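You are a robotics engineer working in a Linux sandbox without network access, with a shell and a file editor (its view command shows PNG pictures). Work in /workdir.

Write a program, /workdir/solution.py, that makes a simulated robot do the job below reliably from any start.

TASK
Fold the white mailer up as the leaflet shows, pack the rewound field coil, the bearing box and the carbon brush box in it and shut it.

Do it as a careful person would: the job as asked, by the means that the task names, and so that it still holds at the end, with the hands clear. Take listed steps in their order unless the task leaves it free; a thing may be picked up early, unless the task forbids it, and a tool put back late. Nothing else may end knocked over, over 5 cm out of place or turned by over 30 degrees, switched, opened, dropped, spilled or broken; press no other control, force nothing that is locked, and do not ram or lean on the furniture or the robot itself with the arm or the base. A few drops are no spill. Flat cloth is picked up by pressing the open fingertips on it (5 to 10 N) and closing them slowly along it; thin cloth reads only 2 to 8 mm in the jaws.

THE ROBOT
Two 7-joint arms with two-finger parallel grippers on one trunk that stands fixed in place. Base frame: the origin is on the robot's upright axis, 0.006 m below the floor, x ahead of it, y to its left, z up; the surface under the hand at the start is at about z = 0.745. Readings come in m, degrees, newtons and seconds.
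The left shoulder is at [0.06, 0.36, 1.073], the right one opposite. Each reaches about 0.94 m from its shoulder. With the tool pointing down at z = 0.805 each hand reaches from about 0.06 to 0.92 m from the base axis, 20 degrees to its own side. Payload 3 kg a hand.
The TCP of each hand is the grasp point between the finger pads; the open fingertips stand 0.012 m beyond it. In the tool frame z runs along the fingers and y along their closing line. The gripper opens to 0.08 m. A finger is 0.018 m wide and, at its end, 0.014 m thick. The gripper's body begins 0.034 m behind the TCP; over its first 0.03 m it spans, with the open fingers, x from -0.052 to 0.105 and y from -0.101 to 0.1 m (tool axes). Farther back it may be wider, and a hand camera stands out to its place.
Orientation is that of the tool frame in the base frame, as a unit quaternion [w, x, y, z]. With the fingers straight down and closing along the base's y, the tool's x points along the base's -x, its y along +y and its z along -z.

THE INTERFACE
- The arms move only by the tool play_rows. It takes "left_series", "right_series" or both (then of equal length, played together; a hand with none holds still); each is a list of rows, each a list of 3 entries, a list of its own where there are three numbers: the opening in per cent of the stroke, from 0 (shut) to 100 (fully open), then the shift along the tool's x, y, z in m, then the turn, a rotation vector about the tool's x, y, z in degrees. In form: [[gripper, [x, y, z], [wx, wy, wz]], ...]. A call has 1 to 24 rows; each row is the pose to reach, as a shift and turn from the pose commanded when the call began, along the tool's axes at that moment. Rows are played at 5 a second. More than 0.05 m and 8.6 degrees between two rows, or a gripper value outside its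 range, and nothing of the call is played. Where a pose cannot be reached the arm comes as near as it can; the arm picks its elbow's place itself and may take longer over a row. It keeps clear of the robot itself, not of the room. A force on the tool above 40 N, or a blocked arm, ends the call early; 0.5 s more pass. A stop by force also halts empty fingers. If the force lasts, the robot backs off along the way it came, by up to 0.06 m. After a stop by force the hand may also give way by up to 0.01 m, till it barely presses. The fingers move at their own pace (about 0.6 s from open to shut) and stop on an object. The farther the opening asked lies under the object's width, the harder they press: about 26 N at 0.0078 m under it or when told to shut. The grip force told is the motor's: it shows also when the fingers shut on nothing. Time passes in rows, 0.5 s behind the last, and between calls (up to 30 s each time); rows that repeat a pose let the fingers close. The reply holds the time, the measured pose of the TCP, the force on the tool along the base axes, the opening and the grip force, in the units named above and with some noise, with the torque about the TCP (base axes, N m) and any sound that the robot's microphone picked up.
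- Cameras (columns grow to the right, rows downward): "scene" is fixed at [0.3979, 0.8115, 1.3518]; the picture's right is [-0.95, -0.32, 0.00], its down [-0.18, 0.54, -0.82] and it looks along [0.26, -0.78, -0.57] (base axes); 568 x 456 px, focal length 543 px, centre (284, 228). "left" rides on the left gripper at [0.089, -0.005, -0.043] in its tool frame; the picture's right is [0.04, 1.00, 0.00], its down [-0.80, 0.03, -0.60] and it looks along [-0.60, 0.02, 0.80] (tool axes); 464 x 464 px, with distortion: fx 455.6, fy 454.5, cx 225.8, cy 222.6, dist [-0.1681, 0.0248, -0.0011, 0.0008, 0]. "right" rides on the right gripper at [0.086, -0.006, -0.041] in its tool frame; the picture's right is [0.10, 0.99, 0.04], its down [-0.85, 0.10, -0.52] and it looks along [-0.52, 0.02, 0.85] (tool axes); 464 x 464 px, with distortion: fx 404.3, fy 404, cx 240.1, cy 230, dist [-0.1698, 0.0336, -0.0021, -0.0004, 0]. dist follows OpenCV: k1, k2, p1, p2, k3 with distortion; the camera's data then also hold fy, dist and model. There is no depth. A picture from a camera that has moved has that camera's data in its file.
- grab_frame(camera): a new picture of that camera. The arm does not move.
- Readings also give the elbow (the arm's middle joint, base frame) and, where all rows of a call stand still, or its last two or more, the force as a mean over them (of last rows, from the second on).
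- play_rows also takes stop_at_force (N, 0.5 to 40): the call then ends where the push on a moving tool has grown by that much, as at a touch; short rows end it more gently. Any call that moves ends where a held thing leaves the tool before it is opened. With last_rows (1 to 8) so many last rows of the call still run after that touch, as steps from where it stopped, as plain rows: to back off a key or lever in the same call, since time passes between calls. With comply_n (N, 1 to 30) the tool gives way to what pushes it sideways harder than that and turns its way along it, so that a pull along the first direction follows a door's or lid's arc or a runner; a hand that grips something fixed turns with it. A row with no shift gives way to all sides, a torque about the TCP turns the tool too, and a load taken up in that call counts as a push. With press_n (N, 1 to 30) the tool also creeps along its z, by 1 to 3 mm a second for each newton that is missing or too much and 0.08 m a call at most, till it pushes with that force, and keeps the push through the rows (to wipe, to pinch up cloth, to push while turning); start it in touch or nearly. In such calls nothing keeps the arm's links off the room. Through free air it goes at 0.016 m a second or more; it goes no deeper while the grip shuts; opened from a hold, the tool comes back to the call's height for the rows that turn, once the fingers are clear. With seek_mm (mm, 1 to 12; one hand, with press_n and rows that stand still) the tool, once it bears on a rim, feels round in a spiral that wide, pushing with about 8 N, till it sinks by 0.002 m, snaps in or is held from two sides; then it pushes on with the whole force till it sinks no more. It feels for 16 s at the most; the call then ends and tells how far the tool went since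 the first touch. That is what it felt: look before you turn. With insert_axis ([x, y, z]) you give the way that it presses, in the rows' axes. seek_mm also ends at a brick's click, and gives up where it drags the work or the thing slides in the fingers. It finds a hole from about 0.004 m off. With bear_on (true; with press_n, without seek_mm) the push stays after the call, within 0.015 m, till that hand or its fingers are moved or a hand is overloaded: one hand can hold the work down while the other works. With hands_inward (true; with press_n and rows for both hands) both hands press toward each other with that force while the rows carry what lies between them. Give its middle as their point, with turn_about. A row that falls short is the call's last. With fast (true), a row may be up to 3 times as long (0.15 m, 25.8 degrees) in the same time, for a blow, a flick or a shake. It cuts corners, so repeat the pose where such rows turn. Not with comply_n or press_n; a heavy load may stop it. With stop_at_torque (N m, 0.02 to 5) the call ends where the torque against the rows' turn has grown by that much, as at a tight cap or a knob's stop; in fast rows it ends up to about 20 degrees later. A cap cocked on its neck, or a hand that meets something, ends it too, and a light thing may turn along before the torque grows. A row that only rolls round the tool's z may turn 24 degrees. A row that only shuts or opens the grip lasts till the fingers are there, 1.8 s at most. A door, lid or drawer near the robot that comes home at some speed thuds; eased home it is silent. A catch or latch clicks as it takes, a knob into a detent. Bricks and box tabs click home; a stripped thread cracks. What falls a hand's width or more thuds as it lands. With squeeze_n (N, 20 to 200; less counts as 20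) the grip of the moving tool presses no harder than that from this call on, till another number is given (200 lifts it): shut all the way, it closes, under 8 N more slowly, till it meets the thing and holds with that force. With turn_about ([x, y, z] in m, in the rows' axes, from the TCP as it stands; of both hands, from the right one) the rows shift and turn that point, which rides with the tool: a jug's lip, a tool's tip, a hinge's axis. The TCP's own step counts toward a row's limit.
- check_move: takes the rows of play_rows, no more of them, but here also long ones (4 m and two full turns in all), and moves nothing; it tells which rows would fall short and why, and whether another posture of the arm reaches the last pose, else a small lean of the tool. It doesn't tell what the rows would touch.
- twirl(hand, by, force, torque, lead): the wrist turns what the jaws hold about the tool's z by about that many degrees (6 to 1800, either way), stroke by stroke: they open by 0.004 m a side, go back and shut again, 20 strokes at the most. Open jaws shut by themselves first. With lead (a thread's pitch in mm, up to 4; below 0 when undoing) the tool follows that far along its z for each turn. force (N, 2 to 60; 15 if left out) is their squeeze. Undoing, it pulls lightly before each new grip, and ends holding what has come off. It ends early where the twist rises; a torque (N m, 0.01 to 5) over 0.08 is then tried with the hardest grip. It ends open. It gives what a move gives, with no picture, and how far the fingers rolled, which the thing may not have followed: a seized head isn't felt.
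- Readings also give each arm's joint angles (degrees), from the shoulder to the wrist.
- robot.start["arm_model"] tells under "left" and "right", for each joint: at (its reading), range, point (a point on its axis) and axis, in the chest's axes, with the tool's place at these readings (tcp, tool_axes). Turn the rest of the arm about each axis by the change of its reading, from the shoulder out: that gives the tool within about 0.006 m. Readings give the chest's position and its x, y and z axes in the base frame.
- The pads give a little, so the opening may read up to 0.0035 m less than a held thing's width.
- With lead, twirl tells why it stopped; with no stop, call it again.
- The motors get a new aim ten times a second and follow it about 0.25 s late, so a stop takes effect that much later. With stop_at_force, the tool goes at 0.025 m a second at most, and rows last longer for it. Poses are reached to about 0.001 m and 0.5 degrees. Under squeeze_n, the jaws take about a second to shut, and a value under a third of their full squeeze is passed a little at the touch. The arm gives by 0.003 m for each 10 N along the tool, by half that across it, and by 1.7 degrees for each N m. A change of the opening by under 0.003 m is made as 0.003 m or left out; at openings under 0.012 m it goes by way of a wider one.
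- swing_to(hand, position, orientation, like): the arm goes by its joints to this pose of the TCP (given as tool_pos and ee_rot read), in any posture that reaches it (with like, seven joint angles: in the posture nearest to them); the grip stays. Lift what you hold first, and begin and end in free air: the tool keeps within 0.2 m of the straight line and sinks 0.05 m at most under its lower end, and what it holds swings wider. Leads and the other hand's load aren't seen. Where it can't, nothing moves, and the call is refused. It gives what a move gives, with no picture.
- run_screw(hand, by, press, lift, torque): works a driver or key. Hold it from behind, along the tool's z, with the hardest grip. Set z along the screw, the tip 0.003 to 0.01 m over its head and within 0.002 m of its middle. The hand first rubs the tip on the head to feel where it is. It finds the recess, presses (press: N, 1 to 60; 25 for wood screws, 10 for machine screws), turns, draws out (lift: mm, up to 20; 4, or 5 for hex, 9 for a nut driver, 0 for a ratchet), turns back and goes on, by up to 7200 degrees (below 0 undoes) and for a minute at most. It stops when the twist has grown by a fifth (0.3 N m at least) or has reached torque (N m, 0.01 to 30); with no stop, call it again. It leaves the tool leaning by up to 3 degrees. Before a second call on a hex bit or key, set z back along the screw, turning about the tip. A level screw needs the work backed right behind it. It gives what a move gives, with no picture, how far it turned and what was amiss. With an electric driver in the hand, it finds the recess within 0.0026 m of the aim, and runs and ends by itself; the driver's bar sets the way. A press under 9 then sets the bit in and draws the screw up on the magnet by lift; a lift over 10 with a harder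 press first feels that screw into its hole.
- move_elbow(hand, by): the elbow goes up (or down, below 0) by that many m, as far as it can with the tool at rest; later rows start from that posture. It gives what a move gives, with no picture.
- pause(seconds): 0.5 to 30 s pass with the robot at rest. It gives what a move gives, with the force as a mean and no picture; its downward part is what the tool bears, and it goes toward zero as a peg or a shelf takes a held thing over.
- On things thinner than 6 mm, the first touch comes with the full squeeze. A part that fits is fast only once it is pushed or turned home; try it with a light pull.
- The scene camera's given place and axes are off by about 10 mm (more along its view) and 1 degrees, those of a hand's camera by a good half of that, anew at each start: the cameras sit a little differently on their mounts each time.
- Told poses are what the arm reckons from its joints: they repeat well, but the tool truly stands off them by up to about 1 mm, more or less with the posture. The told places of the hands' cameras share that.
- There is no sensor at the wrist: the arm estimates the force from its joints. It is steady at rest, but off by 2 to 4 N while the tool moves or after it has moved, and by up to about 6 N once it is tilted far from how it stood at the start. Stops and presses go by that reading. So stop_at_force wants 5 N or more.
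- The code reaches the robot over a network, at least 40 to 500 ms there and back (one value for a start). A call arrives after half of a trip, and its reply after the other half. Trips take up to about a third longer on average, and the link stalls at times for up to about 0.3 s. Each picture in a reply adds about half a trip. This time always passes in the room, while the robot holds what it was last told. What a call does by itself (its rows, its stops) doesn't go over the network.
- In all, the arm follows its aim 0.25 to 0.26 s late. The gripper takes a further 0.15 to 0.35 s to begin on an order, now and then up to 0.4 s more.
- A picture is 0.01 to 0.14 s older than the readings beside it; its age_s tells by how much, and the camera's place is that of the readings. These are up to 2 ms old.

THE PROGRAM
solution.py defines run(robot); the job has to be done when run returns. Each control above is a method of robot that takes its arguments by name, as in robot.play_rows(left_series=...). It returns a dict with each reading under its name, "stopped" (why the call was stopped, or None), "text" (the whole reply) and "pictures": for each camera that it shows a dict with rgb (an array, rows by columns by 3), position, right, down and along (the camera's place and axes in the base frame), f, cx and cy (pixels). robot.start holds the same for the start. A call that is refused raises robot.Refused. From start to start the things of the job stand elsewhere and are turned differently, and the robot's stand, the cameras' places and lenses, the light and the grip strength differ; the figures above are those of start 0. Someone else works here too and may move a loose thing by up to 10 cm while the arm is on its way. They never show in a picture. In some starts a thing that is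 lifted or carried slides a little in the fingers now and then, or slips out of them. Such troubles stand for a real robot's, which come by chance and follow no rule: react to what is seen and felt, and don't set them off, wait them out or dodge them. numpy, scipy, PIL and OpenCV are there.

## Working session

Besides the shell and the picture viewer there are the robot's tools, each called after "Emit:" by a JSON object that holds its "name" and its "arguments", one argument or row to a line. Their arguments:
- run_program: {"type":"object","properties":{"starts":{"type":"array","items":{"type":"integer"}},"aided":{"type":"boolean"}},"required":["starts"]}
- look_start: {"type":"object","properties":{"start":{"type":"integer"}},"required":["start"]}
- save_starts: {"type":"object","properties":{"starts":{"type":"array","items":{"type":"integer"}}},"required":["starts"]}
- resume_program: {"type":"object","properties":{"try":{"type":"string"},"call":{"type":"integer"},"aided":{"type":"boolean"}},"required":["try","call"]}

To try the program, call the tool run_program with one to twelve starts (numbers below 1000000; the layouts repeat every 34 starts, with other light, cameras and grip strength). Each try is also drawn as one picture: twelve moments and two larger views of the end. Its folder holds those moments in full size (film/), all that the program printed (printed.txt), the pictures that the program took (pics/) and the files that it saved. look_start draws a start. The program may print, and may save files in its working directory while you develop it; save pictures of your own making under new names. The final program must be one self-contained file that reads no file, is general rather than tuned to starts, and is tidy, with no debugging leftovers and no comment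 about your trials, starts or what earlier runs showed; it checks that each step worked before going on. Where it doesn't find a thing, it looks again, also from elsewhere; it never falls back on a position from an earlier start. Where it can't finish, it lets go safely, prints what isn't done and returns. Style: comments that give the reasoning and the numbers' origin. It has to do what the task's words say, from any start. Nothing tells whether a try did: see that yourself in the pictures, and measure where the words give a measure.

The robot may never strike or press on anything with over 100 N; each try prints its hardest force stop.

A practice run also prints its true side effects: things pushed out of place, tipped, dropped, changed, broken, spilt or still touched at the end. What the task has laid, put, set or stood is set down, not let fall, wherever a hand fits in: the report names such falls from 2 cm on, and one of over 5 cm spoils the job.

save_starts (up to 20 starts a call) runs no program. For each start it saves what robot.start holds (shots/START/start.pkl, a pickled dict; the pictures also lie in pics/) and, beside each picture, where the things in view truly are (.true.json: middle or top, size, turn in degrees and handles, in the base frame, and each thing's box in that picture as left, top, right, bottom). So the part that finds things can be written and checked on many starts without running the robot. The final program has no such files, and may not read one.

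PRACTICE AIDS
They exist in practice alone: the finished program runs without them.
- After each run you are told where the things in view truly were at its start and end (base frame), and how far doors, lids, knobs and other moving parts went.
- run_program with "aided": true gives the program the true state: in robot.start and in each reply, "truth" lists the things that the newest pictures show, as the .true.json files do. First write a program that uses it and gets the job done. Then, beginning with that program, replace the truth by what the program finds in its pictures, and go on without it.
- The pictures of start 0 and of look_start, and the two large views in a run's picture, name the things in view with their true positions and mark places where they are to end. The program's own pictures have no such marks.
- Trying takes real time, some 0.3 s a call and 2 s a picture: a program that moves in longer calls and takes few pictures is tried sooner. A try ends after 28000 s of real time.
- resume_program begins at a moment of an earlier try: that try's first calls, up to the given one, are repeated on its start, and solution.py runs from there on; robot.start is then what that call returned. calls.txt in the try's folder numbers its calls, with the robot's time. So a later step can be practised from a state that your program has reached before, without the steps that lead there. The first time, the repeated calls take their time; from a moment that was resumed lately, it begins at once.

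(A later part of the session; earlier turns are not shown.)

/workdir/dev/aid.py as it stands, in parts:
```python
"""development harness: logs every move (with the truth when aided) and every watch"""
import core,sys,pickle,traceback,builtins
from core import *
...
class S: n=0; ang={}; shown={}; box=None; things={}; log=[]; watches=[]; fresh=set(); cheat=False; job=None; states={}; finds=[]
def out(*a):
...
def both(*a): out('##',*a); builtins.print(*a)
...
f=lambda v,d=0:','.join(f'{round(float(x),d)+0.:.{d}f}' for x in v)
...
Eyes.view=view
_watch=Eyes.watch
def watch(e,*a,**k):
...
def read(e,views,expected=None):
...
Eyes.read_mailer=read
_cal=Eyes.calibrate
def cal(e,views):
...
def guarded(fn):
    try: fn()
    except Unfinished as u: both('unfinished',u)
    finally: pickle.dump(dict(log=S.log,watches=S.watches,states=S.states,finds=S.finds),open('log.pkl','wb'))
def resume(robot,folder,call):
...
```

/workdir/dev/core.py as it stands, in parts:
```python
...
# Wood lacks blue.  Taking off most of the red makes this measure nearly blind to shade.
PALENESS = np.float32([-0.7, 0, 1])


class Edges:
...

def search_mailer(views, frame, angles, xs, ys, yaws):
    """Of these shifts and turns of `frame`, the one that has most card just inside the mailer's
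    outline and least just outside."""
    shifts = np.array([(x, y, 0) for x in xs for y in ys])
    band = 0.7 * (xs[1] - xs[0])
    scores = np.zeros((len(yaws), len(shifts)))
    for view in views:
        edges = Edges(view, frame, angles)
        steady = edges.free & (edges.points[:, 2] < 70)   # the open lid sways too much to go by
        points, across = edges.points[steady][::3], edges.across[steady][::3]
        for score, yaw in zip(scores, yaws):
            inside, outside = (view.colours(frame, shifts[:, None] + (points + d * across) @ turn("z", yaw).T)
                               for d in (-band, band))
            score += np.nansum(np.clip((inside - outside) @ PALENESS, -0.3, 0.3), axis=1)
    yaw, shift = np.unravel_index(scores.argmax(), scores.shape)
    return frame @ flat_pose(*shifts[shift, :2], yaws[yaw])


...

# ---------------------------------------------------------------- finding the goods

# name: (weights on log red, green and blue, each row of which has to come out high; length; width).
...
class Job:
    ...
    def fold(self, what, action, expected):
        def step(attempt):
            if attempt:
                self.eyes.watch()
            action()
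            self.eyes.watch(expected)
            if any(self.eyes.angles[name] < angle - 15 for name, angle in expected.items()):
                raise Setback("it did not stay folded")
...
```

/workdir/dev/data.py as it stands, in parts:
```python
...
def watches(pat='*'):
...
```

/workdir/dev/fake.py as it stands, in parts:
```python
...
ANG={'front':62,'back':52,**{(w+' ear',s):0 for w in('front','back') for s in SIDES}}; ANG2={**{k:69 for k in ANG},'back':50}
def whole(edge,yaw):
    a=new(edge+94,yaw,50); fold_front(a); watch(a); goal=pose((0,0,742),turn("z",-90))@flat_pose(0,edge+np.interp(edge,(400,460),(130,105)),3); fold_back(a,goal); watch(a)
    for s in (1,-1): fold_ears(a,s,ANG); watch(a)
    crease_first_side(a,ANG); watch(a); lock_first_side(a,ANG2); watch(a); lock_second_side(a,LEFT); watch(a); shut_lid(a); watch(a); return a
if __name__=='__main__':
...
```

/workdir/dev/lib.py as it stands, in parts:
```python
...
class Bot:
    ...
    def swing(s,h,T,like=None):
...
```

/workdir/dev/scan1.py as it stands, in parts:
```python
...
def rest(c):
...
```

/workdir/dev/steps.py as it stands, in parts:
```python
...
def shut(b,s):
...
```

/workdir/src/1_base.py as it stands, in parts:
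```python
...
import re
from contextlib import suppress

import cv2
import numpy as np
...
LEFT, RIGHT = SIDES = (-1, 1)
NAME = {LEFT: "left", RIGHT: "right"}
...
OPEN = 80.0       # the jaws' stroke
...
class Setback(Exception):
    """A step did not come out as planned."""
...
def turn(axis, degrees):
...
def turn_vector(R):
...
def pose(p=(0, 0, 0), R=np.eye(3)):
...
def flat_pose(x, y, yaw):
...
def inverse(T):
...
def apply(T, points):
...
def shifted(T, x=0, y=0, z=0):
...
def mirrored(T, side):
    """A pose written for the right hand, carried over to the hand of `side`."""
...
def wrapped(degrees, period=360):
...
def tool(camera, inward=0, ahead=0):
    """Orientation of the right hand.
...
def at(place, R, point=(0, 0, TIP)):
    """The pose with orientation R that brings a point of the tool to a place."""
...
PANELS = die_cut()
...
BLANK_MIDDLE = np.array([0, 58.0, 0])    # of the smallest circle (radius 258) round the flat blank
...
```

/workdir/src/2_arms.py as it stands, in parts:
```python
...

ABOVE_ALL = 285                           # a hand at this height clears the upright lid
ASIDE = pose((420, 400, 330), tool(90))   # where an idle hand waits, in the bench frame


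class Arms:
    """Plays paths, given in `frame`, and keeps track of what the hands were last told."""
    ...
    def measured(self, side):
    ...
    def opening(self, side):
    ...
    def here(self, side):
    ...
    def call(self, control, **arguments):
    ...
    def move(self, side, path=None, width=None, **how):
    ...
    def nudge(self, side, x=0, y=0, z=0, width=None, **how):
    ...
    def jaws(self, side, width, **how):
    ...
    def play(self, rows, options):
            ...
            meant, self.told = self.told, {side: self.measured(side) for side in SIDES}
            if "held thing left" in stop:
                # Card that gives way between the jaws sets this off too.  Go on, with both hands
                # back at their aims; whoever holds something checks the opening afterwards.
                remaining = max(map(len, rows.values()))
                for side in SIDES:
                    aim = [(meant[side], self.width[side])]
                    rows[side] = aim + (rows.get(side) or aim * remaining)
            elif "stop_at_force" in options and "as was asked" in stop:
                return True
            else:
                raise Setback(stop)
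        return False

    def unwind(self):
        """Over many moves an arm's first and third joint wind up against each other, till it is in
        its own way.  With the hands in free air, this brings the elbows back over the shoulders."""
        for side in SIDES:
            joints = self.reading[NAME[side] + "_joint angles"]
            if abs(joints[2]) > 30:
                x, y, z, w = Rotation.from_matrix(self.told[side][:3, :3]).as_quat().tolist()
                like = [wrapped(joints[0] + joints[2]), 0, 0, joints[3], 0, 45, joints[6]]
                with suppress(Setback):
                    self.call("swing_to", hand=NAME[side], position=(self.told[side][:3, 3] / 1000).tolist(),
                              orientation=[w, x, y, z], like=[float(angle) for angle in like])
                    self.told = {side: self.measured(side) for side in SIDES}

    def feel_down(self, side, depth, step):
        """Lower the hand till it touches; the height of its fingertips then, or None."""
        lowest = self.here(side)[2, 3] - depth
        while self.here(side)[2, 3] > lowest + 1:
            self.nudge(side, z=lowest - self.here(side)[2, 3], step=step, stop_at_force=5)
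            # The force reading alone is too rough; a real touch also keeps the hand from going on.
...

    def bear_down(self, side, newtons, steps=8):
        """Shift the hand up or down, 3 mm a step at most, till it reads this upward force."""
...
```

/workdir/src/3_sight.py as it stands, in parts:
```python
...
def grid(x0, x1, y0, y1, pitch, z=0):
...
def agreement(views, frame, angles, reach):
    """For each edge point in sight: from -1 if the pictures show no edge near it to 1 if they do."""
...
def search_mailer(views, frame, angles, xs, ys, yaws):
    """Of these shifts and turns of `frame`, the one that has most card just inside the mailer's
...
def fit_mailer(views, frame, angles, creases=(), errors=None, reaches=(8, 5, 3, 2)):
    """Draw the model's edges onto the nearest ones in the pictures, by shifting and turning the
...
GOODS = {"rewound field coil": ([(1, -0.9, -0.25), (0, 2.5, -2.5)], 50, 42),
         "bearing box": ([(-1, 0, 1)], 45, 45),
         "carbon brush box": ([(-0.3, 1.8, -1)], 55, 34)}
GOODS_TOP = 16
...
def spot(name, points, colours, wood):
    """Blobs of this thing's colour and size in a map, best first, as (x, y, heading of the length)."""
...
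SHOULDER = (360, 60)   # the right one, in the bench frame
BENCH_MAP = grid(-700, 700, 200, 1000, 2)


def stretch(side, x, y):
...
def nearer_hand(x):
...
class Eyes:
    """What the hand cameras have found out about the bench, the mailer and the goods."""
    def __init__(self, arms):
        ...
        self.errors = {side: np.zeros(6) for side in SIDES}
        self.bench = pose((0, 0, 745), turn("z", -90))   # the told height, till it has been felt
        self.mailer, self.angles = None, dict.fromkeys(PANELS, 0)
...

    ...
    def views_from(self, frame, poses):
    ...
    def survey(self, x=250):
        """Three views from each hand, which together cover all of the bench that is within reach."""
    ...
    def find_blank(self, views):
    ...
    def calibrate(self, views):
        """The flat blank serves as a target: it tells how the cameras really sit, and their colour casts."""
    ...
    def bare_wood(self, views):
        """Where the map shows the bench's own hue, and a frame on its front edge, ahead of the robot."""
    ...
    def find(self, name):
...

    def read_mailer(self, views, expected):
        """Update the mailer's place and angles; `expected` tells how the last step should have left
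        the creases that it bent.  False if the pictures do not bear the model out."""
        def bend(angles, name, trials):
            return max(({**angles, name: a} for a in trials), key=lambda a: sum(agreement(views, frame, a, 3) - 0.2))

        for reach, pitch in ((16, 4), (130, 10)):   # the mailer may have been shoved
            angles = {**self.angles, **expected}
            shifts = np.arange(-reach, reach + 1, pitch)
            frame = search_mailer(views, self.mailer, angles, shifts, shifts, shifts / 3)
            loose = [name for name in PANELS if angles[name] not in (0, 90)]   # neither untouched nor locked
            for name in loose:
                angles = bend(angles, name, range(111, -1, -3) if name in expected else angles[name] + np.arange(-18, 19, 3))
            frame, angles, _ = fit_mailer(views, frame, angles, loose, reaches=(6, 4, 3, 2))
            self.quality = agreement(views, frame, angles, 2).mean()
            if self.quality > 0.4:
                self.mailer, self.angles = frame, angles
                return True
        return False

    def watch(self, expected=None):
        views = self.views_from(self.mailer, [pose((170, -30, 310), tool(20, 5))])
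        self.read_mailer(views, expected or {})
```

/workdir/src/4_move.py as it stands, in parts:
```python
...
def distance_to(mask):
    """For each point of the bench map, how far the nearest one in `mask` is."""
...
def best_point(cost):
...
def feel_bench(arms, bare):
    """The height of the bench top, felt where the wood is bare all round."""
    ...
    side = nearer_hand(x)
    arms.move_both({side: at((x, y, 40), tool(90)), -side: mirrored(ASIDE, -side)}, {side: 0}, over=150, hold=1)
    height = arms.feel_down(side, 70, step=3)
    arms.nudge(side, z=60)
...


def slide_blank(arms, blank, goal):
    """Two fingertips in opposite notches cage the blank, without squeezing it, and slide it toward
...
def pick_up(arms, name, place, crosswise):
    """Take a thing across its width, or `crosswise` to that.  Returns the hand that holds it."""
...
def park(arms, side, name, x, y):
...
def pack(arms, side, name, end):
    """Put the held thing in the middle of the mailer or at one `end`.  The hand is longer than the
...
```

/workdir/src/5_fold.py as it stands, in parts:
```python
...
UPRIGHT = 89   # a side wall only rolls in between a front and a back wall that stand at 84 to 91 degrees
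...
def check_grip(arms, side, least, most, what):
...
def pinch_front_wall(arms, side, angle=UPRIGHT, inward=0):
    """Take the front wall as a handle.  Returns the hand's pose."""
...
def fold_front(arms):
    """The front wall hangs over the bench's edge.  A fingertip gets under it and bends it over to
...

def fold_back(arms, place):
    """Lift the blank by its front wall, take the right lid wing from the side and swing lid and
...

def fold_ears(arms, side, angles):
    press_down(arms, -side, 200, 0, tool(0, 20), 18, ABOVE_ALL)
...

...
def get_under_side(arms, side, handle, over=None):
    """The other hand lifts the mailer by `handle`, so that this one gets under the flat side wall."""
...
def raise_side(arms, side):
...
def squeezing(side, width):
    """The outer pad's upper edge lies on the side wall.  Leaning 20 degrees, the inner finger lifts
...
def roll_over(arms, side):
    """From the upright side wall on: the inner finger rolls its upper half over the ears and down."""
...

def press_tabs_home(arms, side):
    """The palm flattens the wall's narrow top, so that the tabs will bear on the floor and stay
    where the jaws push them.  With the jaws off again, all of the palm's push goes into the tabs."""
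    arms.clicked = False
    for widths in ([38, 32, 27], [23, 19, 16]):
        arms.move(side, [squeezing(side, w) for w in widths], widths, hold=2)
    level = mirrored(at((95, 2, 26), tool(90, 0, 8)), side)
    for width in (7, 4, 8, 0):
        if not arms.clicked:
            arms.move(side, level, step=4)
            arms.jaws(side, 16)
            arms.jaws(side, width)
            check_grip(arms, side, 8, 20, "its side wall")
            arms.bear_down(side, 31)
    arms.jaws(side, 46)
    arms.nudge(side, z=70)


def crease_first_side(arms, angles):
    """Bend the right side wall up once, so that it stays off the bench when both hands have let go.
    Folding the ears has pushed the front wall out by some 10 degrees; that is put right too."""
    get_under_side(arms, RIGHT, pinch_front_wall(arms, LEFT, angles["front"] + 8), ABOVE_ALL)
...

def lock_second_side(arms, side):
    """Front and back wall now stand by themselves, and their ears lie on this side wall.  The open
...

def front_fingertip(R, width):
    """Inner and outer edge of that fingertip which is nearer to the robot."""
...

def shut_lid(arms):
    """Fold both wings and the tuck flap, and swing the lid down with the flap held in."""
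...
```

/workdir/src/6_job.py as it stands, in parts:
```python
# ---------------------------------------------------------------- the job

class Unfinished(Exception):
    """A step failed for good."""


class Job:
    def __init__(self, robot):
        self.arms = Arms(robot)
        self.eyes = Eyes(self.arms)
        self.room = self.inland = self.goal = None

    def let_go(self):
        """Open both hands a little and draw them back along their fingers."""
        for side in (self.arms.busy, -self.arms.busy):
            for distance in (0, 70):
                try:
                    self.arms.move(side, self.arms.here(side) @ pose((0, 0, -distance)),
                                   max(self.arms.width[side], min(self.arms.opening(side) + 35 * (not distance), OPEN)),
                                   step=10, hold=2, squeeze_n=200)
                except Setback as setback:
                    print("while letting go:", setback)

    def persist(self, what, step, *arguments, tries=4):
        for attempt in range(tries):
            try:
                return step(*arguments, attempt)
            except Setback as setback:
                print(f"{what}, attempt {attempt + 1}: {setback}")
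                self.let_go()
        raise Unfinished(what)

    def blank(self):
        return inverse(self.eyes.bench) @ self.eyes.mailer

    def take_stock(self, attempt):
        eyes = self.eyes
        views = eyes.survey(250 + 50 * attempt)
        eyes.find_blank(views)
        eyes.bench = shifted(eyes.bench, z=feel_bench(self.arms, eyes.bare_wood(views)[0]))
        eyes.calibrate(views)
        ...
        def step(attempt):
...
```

```bash
cd /workdir && python3 - <<'E'
def sub(p,*pairs):
    s=open(p).read()
    for a,b in pairs:
        assert a in s,(p,a); s=s.replace(a,b)
    open(p,'w').write(s)
def between(p,a,b,new):
    s=open(p).read(); i=s.index(a); j=s.index(b,i) if b else len(s); open(p,'w').write(s[:i]+new+s[j:])
open('dev/ed.py','w').write('''def sub(p,*pairs):
    p='/workdir/src/'+p; s=open(p).read()
    for a,b in pairs:
        assert a in s,(p,a); s=s.replace(a,b)
    open(p,'w').write(s)
def between(p,a,b,new):
    p='/workdir/src/'+p; s=open(p).read(); i=s.index(a); j=s.index(b,i) if b else len(s); open(p,'w').write(s[:i]+new+s[j:])
''')
between('src/5_fold.py','def press_tabs_home','def crease_first_side','''def press_tabs_home(arms, side):
    """The jaws bring the tabs over their slots and push them in, till they click.  With the jaws
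    off again, the palm comes down on the wall's narrow top and seats them fully."""
    arms.clicked = False
    for widths in ([38, 32, 27], [23, 19, 16]):
        arms.move(side, [squeezing(side, w) for w in widths], widths, hold=2)
    for width in (7, 4, 8, 0):   # the doubled wall is 9.5 thick
        arms.move(side, mirrored(at((95, 2, 26), tool(90, 0, 8)), side), step=4)
        arms.jaws(side, 16)
        arms.jaws(side, width)
        check_grip(arms, side, 8, 20, "its side wall")
        arms.bear_down(side, 31)
        arms.jaws(side, 15)
        arms.bear_down(side, 31)
        if arms.clicked:
            break
    arms.jaws(side, 46)
    arms.nudge(side, z=70)


''')
between('src/5_fold.py','def lock_second_side','def front_fingertip','''def lock_second_side(arms, angles):
    """Front and back wall now stand by themselves, and their ears lie on the flat left wall.  The
    open jaws go in between the ears and spread, which bends both to 160 degrees: they stay near 90."""
    def between_ears(x, z=42):
        return mirrored(at((x, 0, z), tool(180, 60)), LEFT)

    handle = pinch_front_wall(arms, RIGHT, inward=30)
    over = ABOVE_ALL
    if angles["outer", LEFT] < 20:
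        arms.move(LEFT, [between_ears(190, 120), between_ears(155)], 50, over=over)
        arms.move(LEFT, between_ears(62), step=10)
        arms.move(LEFT, [between_ears(62)] * 3, [60, 68, 73], hold=3)
        arms.move(LEFT, None, 50, hold=1)
        arms.move(LEFT, between_ears(155), step=12)
        over = None
    get_under_side(arms, LEFT, handle, over)
    raise_side(arms, LEFT)
    roll_over(arms, LEFT)
    arms.jaws(RIGHT, 50)   # the left hand is about to lean into this one's place
    arms.move(RIGHT, handle @ pose((0, 0, -130)))
    press_tabs_home(arms, LEFT)


''')
sub('src/2_arms.py',('''            elif "stop_at_force" in options and "as was asked" in stop:''','''            elif "stop_at_force" in options and ("as was asked" in stop or "force on the tool" in stop):'''))
between('src/2_arms.py','    def unwind','    def feel_down','''    def swing(self, side, T):
        """Go to a pose (base frame) by the joints, ending with the elbow over the shoulder."""
        joints = self.reading[NAME[side] + "_joint angles"]
        x, y, z, w = Rotation.from_matrix(T[:3, :3]).as_quat().tolist()
        like = [wrapped(joints[0] + joints[2]), 0, 0, joints[3], 0, 45, joints[6]]
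        with suppress(Setback):
            self.call("swing_to", hand=NAME[side], position=(T[:3, 3] / 1000).tolist(),
                      orientation=[w, x, y, z], like=[float(angle) for angle in like])
            self.told = {side: self.measured(side) for side in SIDES}

    def unwind(self):
        """Over many moves an arm's first and third joint wind up against each other, till it is in
        its own way.  This undoes that; the hands have to be in free air."""
        for side in SIDES:
            if abs(self.reading[NAME[side] + "_joint angles"][2]) > 30:
                self.swing(side, self.told[side])

    def let_go(self):
        """Open the hands, draw them back along their fingers and put them aside.  The one that was
        at work goes first, while the other one still holds the mailer down."""
        for side in (self.busy, -self.busy):
            with suppress(Setback):
                self.jaws(side, min(self.opening(side) + 35, OPEN), squeeze_n=200)
            with suppress(Setback):
                self.move(side, self.here(side) @ pose((0, 0, -70)), step=10)
            try:
                self.move(side, inverse(self.frame) @ BENCH @ mirrored(ASIDE, side), over=ABOVE_ALL)
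            except Setback:
                self.swing(side, BENCH @ mirrored(ASIDE, side))
        self.unwind()

''')
sub('src/2_arms.py',('''ABOVE_ALL = 285                           # a hand at this height clears the upright lid
ASIDE = pose((420, 400, 330), tool(90))   # where an idle hand waits, in the bench frame
''','''BENCH = pose((0, 0, 745), turn("z", -90))   # the bench frame, at the told height
ABOVE_ALL = 285                             # a hand at this height clears the upright lid
ASIDE = pose((420, 400, 330), tool(90))     # where an idle hand waits, in the bench frame
'''))
sub('src/3_sight.py',('''        self.bench = pose((0, 0, 745), turn("z", -90))   # the told height, till it has been felt''','''        self.bench = BENCH   # till its true height has been felt'''))
between('src/3_sight.py','    def read_mailer',None,'''    def read_mailer(self, views, expected):
        """Update the mailer's place and angles; `expected` tells how the last step should have left
        the creases that it bent.  False if the pictures do not bear the model out."""
        def bend(angles, name, trials):
            return max(({**angles, name: a} for a in trials), key=lambda a: sum(agreement(views, frame, a, 3) - 0.2))

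        for reach, pitch in ((16, 4), (130, 10)):   # the mailer may have been shoved
            angles = {**self.angles, **expected}
            shifts = np.arange(-reach, reach + 1, pitch)
            frame = search_mailer(views, self.mailer, angles, shifts, shifts, shifts / 3)
            loose = [name for name in PANELS if 0 < angles[name] < 84 or expected.get(name, HIDDEN) != HIDDEN]
            for name in loose:
                angles = bend(angles, name, range(111, -1, -3) if name in expected else angles[name] + np.arange(-18, 19, 3))
            frame, angles, _ = fit_mailer(views, frame, angles, loose, reaches=(6, 4, 3, 2))
            if agreement(views, frame, angles, 2).mean() > 0.4:
                self.mailer, self.angles = frame, angles
                return True
        return False

    def watch(self, expected):
        """Look at the mailer from both ends, and if that fails, from farther off."""
        for T in (pose((170, -30, 310), tool(20, 5)), pose((200, -90, 420), tool(40))):
            if self.read_mailer(self.views_from(self.mailer, [T]), expected):
                return
        raise Setback("the mailer does not look as it should")


''')
sub('src/3_sight.py',('''BENCH_MAP = grid(-700, 700, 200, 1000, 2)
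''','''BENCH_MAP = grid(-700, 700, 200, 1000, 2)
HIDDEN = 90            # the angle of a panel that is folded away, and so is not looked for
'''))
sub('src/4_move.py',('''at((x, y, 40), tool(90)), -side''','''at((x, y, 32), tool(90)), -side'''),('''arms.feel_down(side, 70, step=3)''','''arms.feel_down(side, 64, step=1.5)'''))
open('src/6_job.py','w').write('''# ---------------------------------------------------------------- the job

ATTEMPTS = 4


class Job:
    """Each step looks before it acts and raises Setback if it fails, so that it can be begun again."""

    def __init__(self, robot):
        self.arms = Arms(robot)
        self.eyes = Eyes(self.arms)
        self.attempt = 0
        self.room = self.inland = None   # maps: how far it is to other people's things and to the bench's edge
        self.brink = self.goal = None    # where the mailer lies for its first fold and for the others

    def mailer(self):
        return inverse(self.eyes.bench) @ self.eyes.mailer

    def mailer_near(self, place, x, y, degrees):
        off = inverse(place) @ self.mailer()
        return abs(off[0, 3]) < x and abs(off[1, 3]) < y and abs(turn_vector(off[:3, :3])[2]) < degrees

    def take_stock(self):
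        eyes = self.eyes
        views = eyes.survey(250 + 50 * self.attempt)
        eyes.find_blank(views)
        eyes.bench = shifted(eyes.bench, z=feel_bench(self.arms, eyes.bare_wood(views)[0]))
        eyes.calibrate(views)
        bare, edge = eyes.bare_wood(views)
        self.inland = apply(inverse(edge), BENCH_MAP)[..., 1]
        points = BENCH_MAP + (0, 0, GOODS_TOP)
        colours = eyes.colours(views, points)
        eyes.places = {name: spot(name, points, colours, eyes.wood) for name in GOODS}
        ours = np.zeros(bare.shape, np.uint8)
        for *_, outline in PANELS.values():
            corners = apply(self.mailer(), np.pad(outline, ((0, 0), (0, 1))))
            cv2.fillConvexPoly(ours, np.int32((corners - BENCH_MAP[0, 0])[:, :2] / 2), 1)
        for places in eyes.places.values():
            for place in places[:1]:
                ours[np.linalg.norm(BENCH_MAP[..., :2] - place[:2], axis=-1) < 45] = 1
        self.room = distance_to(~bare & (distance_to(ours > 0) > 25) & (self.inland > 25))
        # First the front wall (124 from the middle) is to overhang by 30.  Then all lies on the
        # bench again, as near to the middle of the arms' reach as the edge allows.
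        self.brink = edge @ pose((50, 94, 0))
        self.goal = flat_pose(0, edge[1, 3] + np.interp(edge[1, 3], (400, 460), (130, 105)), 3)

    def in_the_way(self, points):
        """How deep these points lie in the space that the blank and the hands will sweep."""
        start, end = (apply(T, BLANK_MIDDLE) for T in (self.mailer(), self.brink))
        x, y, _ = np.moveaxis(abs(apply(inverse(self.goal), points)), -1, 0)
        return np.max([300 - np.linalg.norm(points - middle, axis=-1) for middle in np.linspace(start, end, 5)]
                      + [np.minimum(410 - x, 170 - y), 335 - x], axis=0)

    def clear_away(self, name):
        """If the thing is in the way, put it on the nearest free spot that the same hand reaches."""
        places = self.eyes.places
        place = self.eyes.find(name)
        if self.in_the_way(np.array([*place[:2], 0])) < 5:
            return
        side = nearer_hand(place[0])
        shortfalls = [self.in_the_way(BENCH_MAP) + 5, (120 - self.room) / 2, 2 * (55 - self.inland),
                      stretch(side, BENCH_MAP[..., 0], BENCH_MAP[..., 1]) - 750, -side * BENCH_MAP[..., 0]]
        shortfalls += [90 - np.linalg.norm(BENCH_MAP[..., :2] - other[:2], axis=-1)
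                       for key in GOODS if key != name for other in places[key][:1]]
        x, y, _ = best_point(np.linalg.norm(BENCH_MAP[..., :2] - place[:2], axis=-1) + 30 * np.maximum(shortfalls, 0).sum(0))
        pick_up(self.arms, name, place, self.attempt == 2)
        places[name].insert(0, np.array([x, y]))
        park(self.arms, side, name, x, y)

    def square_blank(self):
        eyes = self.eyes
        for _ in range(4):
            eyes.find_blank(eyes.views_from(eyes.bench, [pose((250, 380, 500), tool(55, 0, -7))]))
            if self.mailer_near(self.brink, 20, 10, 4):
                eyes.calibrate(eyes.views_from(eyes.mailer, [pose((120, -110, 330), tool(115, 10, -8)),
                                                             pose((240, -70, 350), tool(60, 0, -8)),
                                                             pose((170, 60, 330), tool(5))]))
                return eyes.watch({})
            slide_blank(self.arms, self.mailer(), self.brink)
        raise Setback("the blank does not follow the fingers")

    def fold(self, action, expected):
        """Make a fold and see that its creases stay within 20 degrees of what is `expected`."""
        def stays():
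            self.eyes.watch(expected)
            return all(self.eyes.angles[name] > angle - 20 for name, angle in expected.items())

        if not (self.attempt and stays()):
            action()
            if not stays():
                raise Setback("it did not stay folded")

    def front(self):
        if not self.mailer_near(self.brink, 40, 14, 6):
            self.square_blank()
        fold_front(self.arms)

    def back(self):
        fold_back(self.arms, self.eyes.angles, self.eyes.bench @ self.goal)
        self.eyes.mailer = self.arms.frame

    def in_place(self, action, *arguments):
        """Before the action, fetch the mailer back by its front wall if it has been shoved off."""
        arms, eyes = self.arms, self.eyes
        if not self.mailer_near(self.goal, 40, 25, 10):
            grip = pinch_front_wall(arms, LEFT, min(eyes.angles["front"], UPRIGHT))
            arms.frame = eyes.mailer = eyes.bench @ self.goal
            arms.move(LEFT, grip, step=10)
            arms.let_go()
            eyes.watch({})
        action(arms, eyes.angles, *arguments)

    def put_in(self, name, end):
        place = self.eyes.find(name)
        if (abs(apply(inverse(self.mailer()), (*place[:2], 0))[:2]) < (90, 60)).all():
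            return   # it has slipped out of the fingers over the mailer
        side = pick_up(self.arms, name, place, self.attempt == 2)
        self.eyes.places[name] += [(place[:2] + self.mailer()[:2, 3]) / 2, self.mailer()[:2, 3]]
        self.arms.frame = self.eyes.mailer
        pack(self.arms, side, name, end)

    def steps(self):
        """In the leaflet's order.  The angles are those at which the creases come to rest."""
        def locked(side):
            inside = [(name, side) for name in ("top", "inner", "front ear", "back ear")]
            return dict.fromkeys(["front", "back", ("outer", side)], UPRIGHT) | dict.fromkeys(inside, HIDDEN)

        def fold(expected, *action):
            return partial(self.fold, partial(self.in_place, *action), expected)

        yield "finding the blank", self.take_stock
        for name in GOODS:
            yield f"making room where the {name} lies", partial(self.clear_away, name)
        yield "laying the blank square", self.square_blank
        yield "folding the front wall up", partial(self.fold, self.front, {"front": 67})
        yield "folding the back wall up", partial(self.fold, self.back, {"back": 61})
        for side in (RIGHT, LEFT):
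            yield f"folding the {NAME[side]} ears in", fold({("front ear", side): 70, ("back ear", side): 70}, fold_ears, side)
        yield "creasing the right wall", fold({("outer", RIGHT): 45, "front": 68}, crease_first_side)
        yield "locking the right wall", fold(locked(RIGHT), lock_first_side)
        yield "locking the left wall", fold(locked(LEFT), lock_second_side)
        for name, end in zip(GOODS, (RIGHT, LEFT, 0)):
            yield f"packing the {name}", partial(self.put_in, name, end)
        yield "finding the packed mailer", partial(self.eyes.watch, {})
        yield "shutting the lid", fold({"lid": 100, "tuck": HIDDEN, ("wing", LEFT): HIDDEN, ("wing", RIGHT): HIDDEN}, shut_lid)

    def carry_out(self, what, step):
        for self.attempt in range(ATTEMPTS):
            try:
                step()
                return True
            except Setback as setback:
                print(f"While {what}: {setback}")
                self.arms.let_go()
        return False


def run(robot):
    job = Job(robot)
    steps = list(job.steps())
    while steps and job.carry_out(*steps[0]):
        steps.pop(0)
    print("Not done: " + ", ".join(what for what, _ in steps) if steps else "The mailer is folded, packed and shut.")
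''')
sub('src/1_base.py',('from contextlib import suppress\n','from contextlib import suppress\nfrom functools import partial\n'))
sub('src/5_fold.py',('def fold_back(arms, place):','def fold_back(arms, angles, place):'),('def fold_ears(arms, side, angles):','def fold_ears(arms, angles, side):'),('def shut_lid(arms):','def shut_lid(arms, angles):'))
E
grep -n "set_down\|pack" runs/066_start14/out.txt | tail -26 | cut -c1-120; python3 --version
```

```text
67:73 set_down:68 R[410,648,7 F0,-1,4 g32.5/19N] 
68:74 set_down:68 R[410,648,6 F0,-2,8 g32.5/19N] 
69:75 set_down:68 R[410,648,6 F0,-1,5 g32.5/19N] 
70:76 set_down:69 R[410,648,6 F0,-1,4 g40.5] 
71:77 set_down:70 R[410,648,76 F-2,0,1 g40.5] 
233:265 pack:86 R[48,-4,95 F0,-1,-4 g41.3/21N] 
234:266 set_down:67 R[48,-3,36 F0,-4,-1 g41.3/20N] 
235:267 set_down:68 R[49,-3,15 F0,-1,1 g41.3/20N] 
236:268 set_down:68 R[49,-3,15 F1,-3,6 g41.3/20N] 
237:269 set_down:68 R[49,-3,15 F0,-1,1 g41.3/21N] 
238:270 set_down:69 R[49,-3,15 F-1,-1,1 g49.2] 
239:271 set_down:70 R[33,-4,83 F1,-2,-1 g49.2] 
248:280 pack:86 L[-47,-2,95 F-2,-1,-2 g45.1/17N] 
249:281 set_down:67 L[-47,-2,35 F1,-1,0 g45.1/17N] 
250:282 set_down:68 L[-47,-1,15 F0,-1,1 g45.1/17N] 
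251:283 set_down:68 L[-47,-1,15 F-1,-3,5 g45.1/17N] 
252:284 set_down:68 L[-47,-1,15 F0,-1,0 g45.1/18N] 
253:285 set_down:69 L[-47,-1,15 F0,-1,1 g53.2] 
254:286 set_down:70 L[-31,-2,83 F-2,-2,-3 g53.2] 
261:294 pack:86 R[1,-2,96 F0,-1,0 g32.5/18N] 
262:295 set_down:67 R[1,-2,36 F1,0,0 g32.5/18N] 
263:296 set_down:68 R[0,-2,22 F-1,-2,6 g32.5/18N] 
264:297 set_down:68 R[0,-2,22 F1,-3,7 g32.5/18N] 
265:298 set_down:68 R[0,-2,22 F0,-1,3 g32.5/18N] 
266:299 set_down:69 R[0,-2,22 F0,-2,3 g40.6] 
267:300 set_down:70 R[1,-2,92 F0,0,-1 g40.6] 
Python 3.13.15
```

```bash
cd /workdir && python3 - <<'E'
import sys; sys.path.insert(0,'dev')
from ed import *
between('3_sight.py','    def read_mailer',None,'''    def watch(self, *guesses):
        """Look at the mailer from both ends, and update its place and angles.  A guess names the
        creases that the last step has bent, with their likely angles; the best one is taken."""
        for T in (pose((170, -30, 310), tool(20, 5)), pose((200, -90, 420), tool(40))):
            views = self.views_from(self.mailer, [T])
            for shifts in (np.arange(-16, 17, 4), np.arange(-130, 131, 10)):   # it may have been shoved
                fits = [read_mailer(views, self.mailer, self.angles, guess, shifts) for guess in guesses or [{}]]
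                best = max(fits, key=lambda fit: merit(views, *fit))
                if agreement(views, *best, 2).mean() > 0.4:
                    self.mailer, self.angles = best
                    return
        raise Setback("the mailer does not look as it should")


''')
sub('3_sight.py',('''HIDDEN = 90            # the angle of a panel that is folded away, and so is not looked for
''',''),('''PALENESS = np.float32([-0.7, 0, 1])
''','''PALENESS = np.float32([-0.7, 0, 1])
HIDDEN = 90   # the angle of a panel that is folded away, and so is not looked for
'''),('''def search_mailer(''','''def merit(views, frame, angles):
    """How much of the pictures this state of the mailer explains, beyond chance."""
    return sum(agreement(views, frame, angles, 3) - 0.2)


def search_mailer('''),('''# ---------------------------------------------------------------- finding the goods
''','''def read_mailer(views, frame, angles, guess, shifts):
    """The mailer's frame and angles.  Creases in `guess` may stand anyhow; other half folded ones
    may have swayed; flat and locked ones stay as they were."""
    angles = angles | guess
    frame = search_mailer(views, frame, angles, shifts, shifts, shifts / 3)
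    loose = [name for name in PANELS if 0 < angles[name] < 80 or guess.get(name, HIDDEN) != HIDDEN]
    for name in loose:
        trials = range(111, -1, -3) if name in guess else angles[name] + np.arange(-18, 19, 3)
        angles = max((angles | {name: angle} for angle in trials), key=partial(merit, views, frame))
    return fit_mailer(views, frame, angles, loose, reaches=(6, 4, 3, 2))[:2]


# ---------------------------------------------------------------- finding the goods
'''))
between('6_job.py','    def fold(self','    def front','''    def fold(self, action, expected):
        """Make a fold and see that it stays.  Free creases come to rest within 20 degrees of the
        `expected` angles, and locked ones within 8."""
        hidden = {name: angle for name, angle in expected.items() if angle == HIDDEN}

        def stays(*guesses):
            self.eyes.watch(expected, *guesses)
            return all(self.eyes.angles[name] > angle - (8 if angle == UPRIGHT else 20)
                       for name, angle in expected.items() if name not in hidden)

        undone = {name: 0 if name in hidden else self.eyes.angles[name] for name in expected}
        if not (self.attempt and stays(undone)):
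            action()
            if not stays():
                raise Setback("it did not stay folded")
        self.eyes.angles |= hidden

''')
sub('6_job.py',('fold_back(self.arms, self.eyes.angles, ','fold_back(self.arms, '),('"lid": 100','"lid": UPRIGHT'),('eyes.watch({})','eyes.watch()'),('partial(self.eyes.watch, {})','self.eyes.watch'))
sub('5_fold.py',('def fold_back(arms, angles, place):','def fold_back(arms, place):'))
s=open('dev/aid.py').read()
a=s.index('_watch=Eyes.watch'); b=s.index('_cal=Eyes.calibrate')
s=s[:a]+'''_vf=Eyes.views_from
def vf(e,*a): S.views=_vf(e,*a); return S.views
Eyes.views_from=vf
_watch=Eyes.watch
def watch(e,*g):
    before=(e.mailer.copy(),dict(e.angles)); j=S.job; t=time.process_time()
    try: _watch(e,*g)
    finally:
        S.watches.append(dict(n=S.n,views=[(v.args,v.err) for v in S.views],before=before,guesses=g,box=S.box,ang=dict(S.ang),white=e.white,wood=e.wood,after=(e.mailer,dict(e.angles))))
        D=inverse(before[0])@e.mailer; o=f'== {S.n} watch q{agreement(S.views,e.mailer,e.angles,2).mean():.2f} {time.process_time()-t:.0f}s moved {f(D[:2,3])},{turn_vector(D[:3,:3])[2]:.0f}d'
        if S.box is not None: D=inverse(e.mailer)@S.box; o+=f' err {f(D[:3,3],1)}/{turn_vector(D[:3,:3])[2]:.1f}'
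        out(o,' '.join(f'{SH[k]}={v:.0f}'+(f'({S.ang[k]:.0f})' if abs(S.ang.get(k,v)-v)>4 else '') for k,v in e.angles.items() if abs(v-before[1][k])>4 or abs(S.ang.get(k,v)-v)>4))
    S.states[S.n]=pickle.dumps(({k:v for k,v in vars(e).items() if k!='arms'},{k:v for k,v in vars(j).items() if k not in('arms','eyes')},e.arms.told,e.arms.width,e.arms.frame,S.ang,S.shown))
Eyes.watch=watch
'''+s[b:]
s=s.replace('import core,sys,','import core,time,sys,').replace("    except Unfinished as u: both('unfinished',u)\n","")
open('dev/aid.py','w').write(s)
s=open('dev/fake.py').read()
s=s.replace('fold_ears(a,s,ANG)','fold_ears(a,ANG,s)').replace('lock_second_side(a,LEFT)',"lock_second_side(a,{('outer',LEFT):0})").replace('shut_lid(a)','shut_lid(a,dict.fromkeys(PANELS,0))')
open('dev/fake.py','w').write(s)
E
cat > res <<'E'
#!/bin/bash
# ./res folder call firststep laststep   (0 find,1-3 clear,4 square,5 front,6 back,7-8 ears,9 crease,10 lock1,11 lock2,12-14 pack,15 watch,16 shut)
cat > /workdir/solution.py <<F
import sys; sys.path.insert(0,'/workdir/dev')
import core, aid
def run(robot):
    j=aid.resume(robot,'$1',$2)
    aid.guarded(lambda:all(j.carry_out(*s) for s in list(j.steps())[$3:$4+1]))
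F
/workdir/build
E
./full; cd dev; python3 fake.py | tail -1
```

```text
(460, 6) 
```

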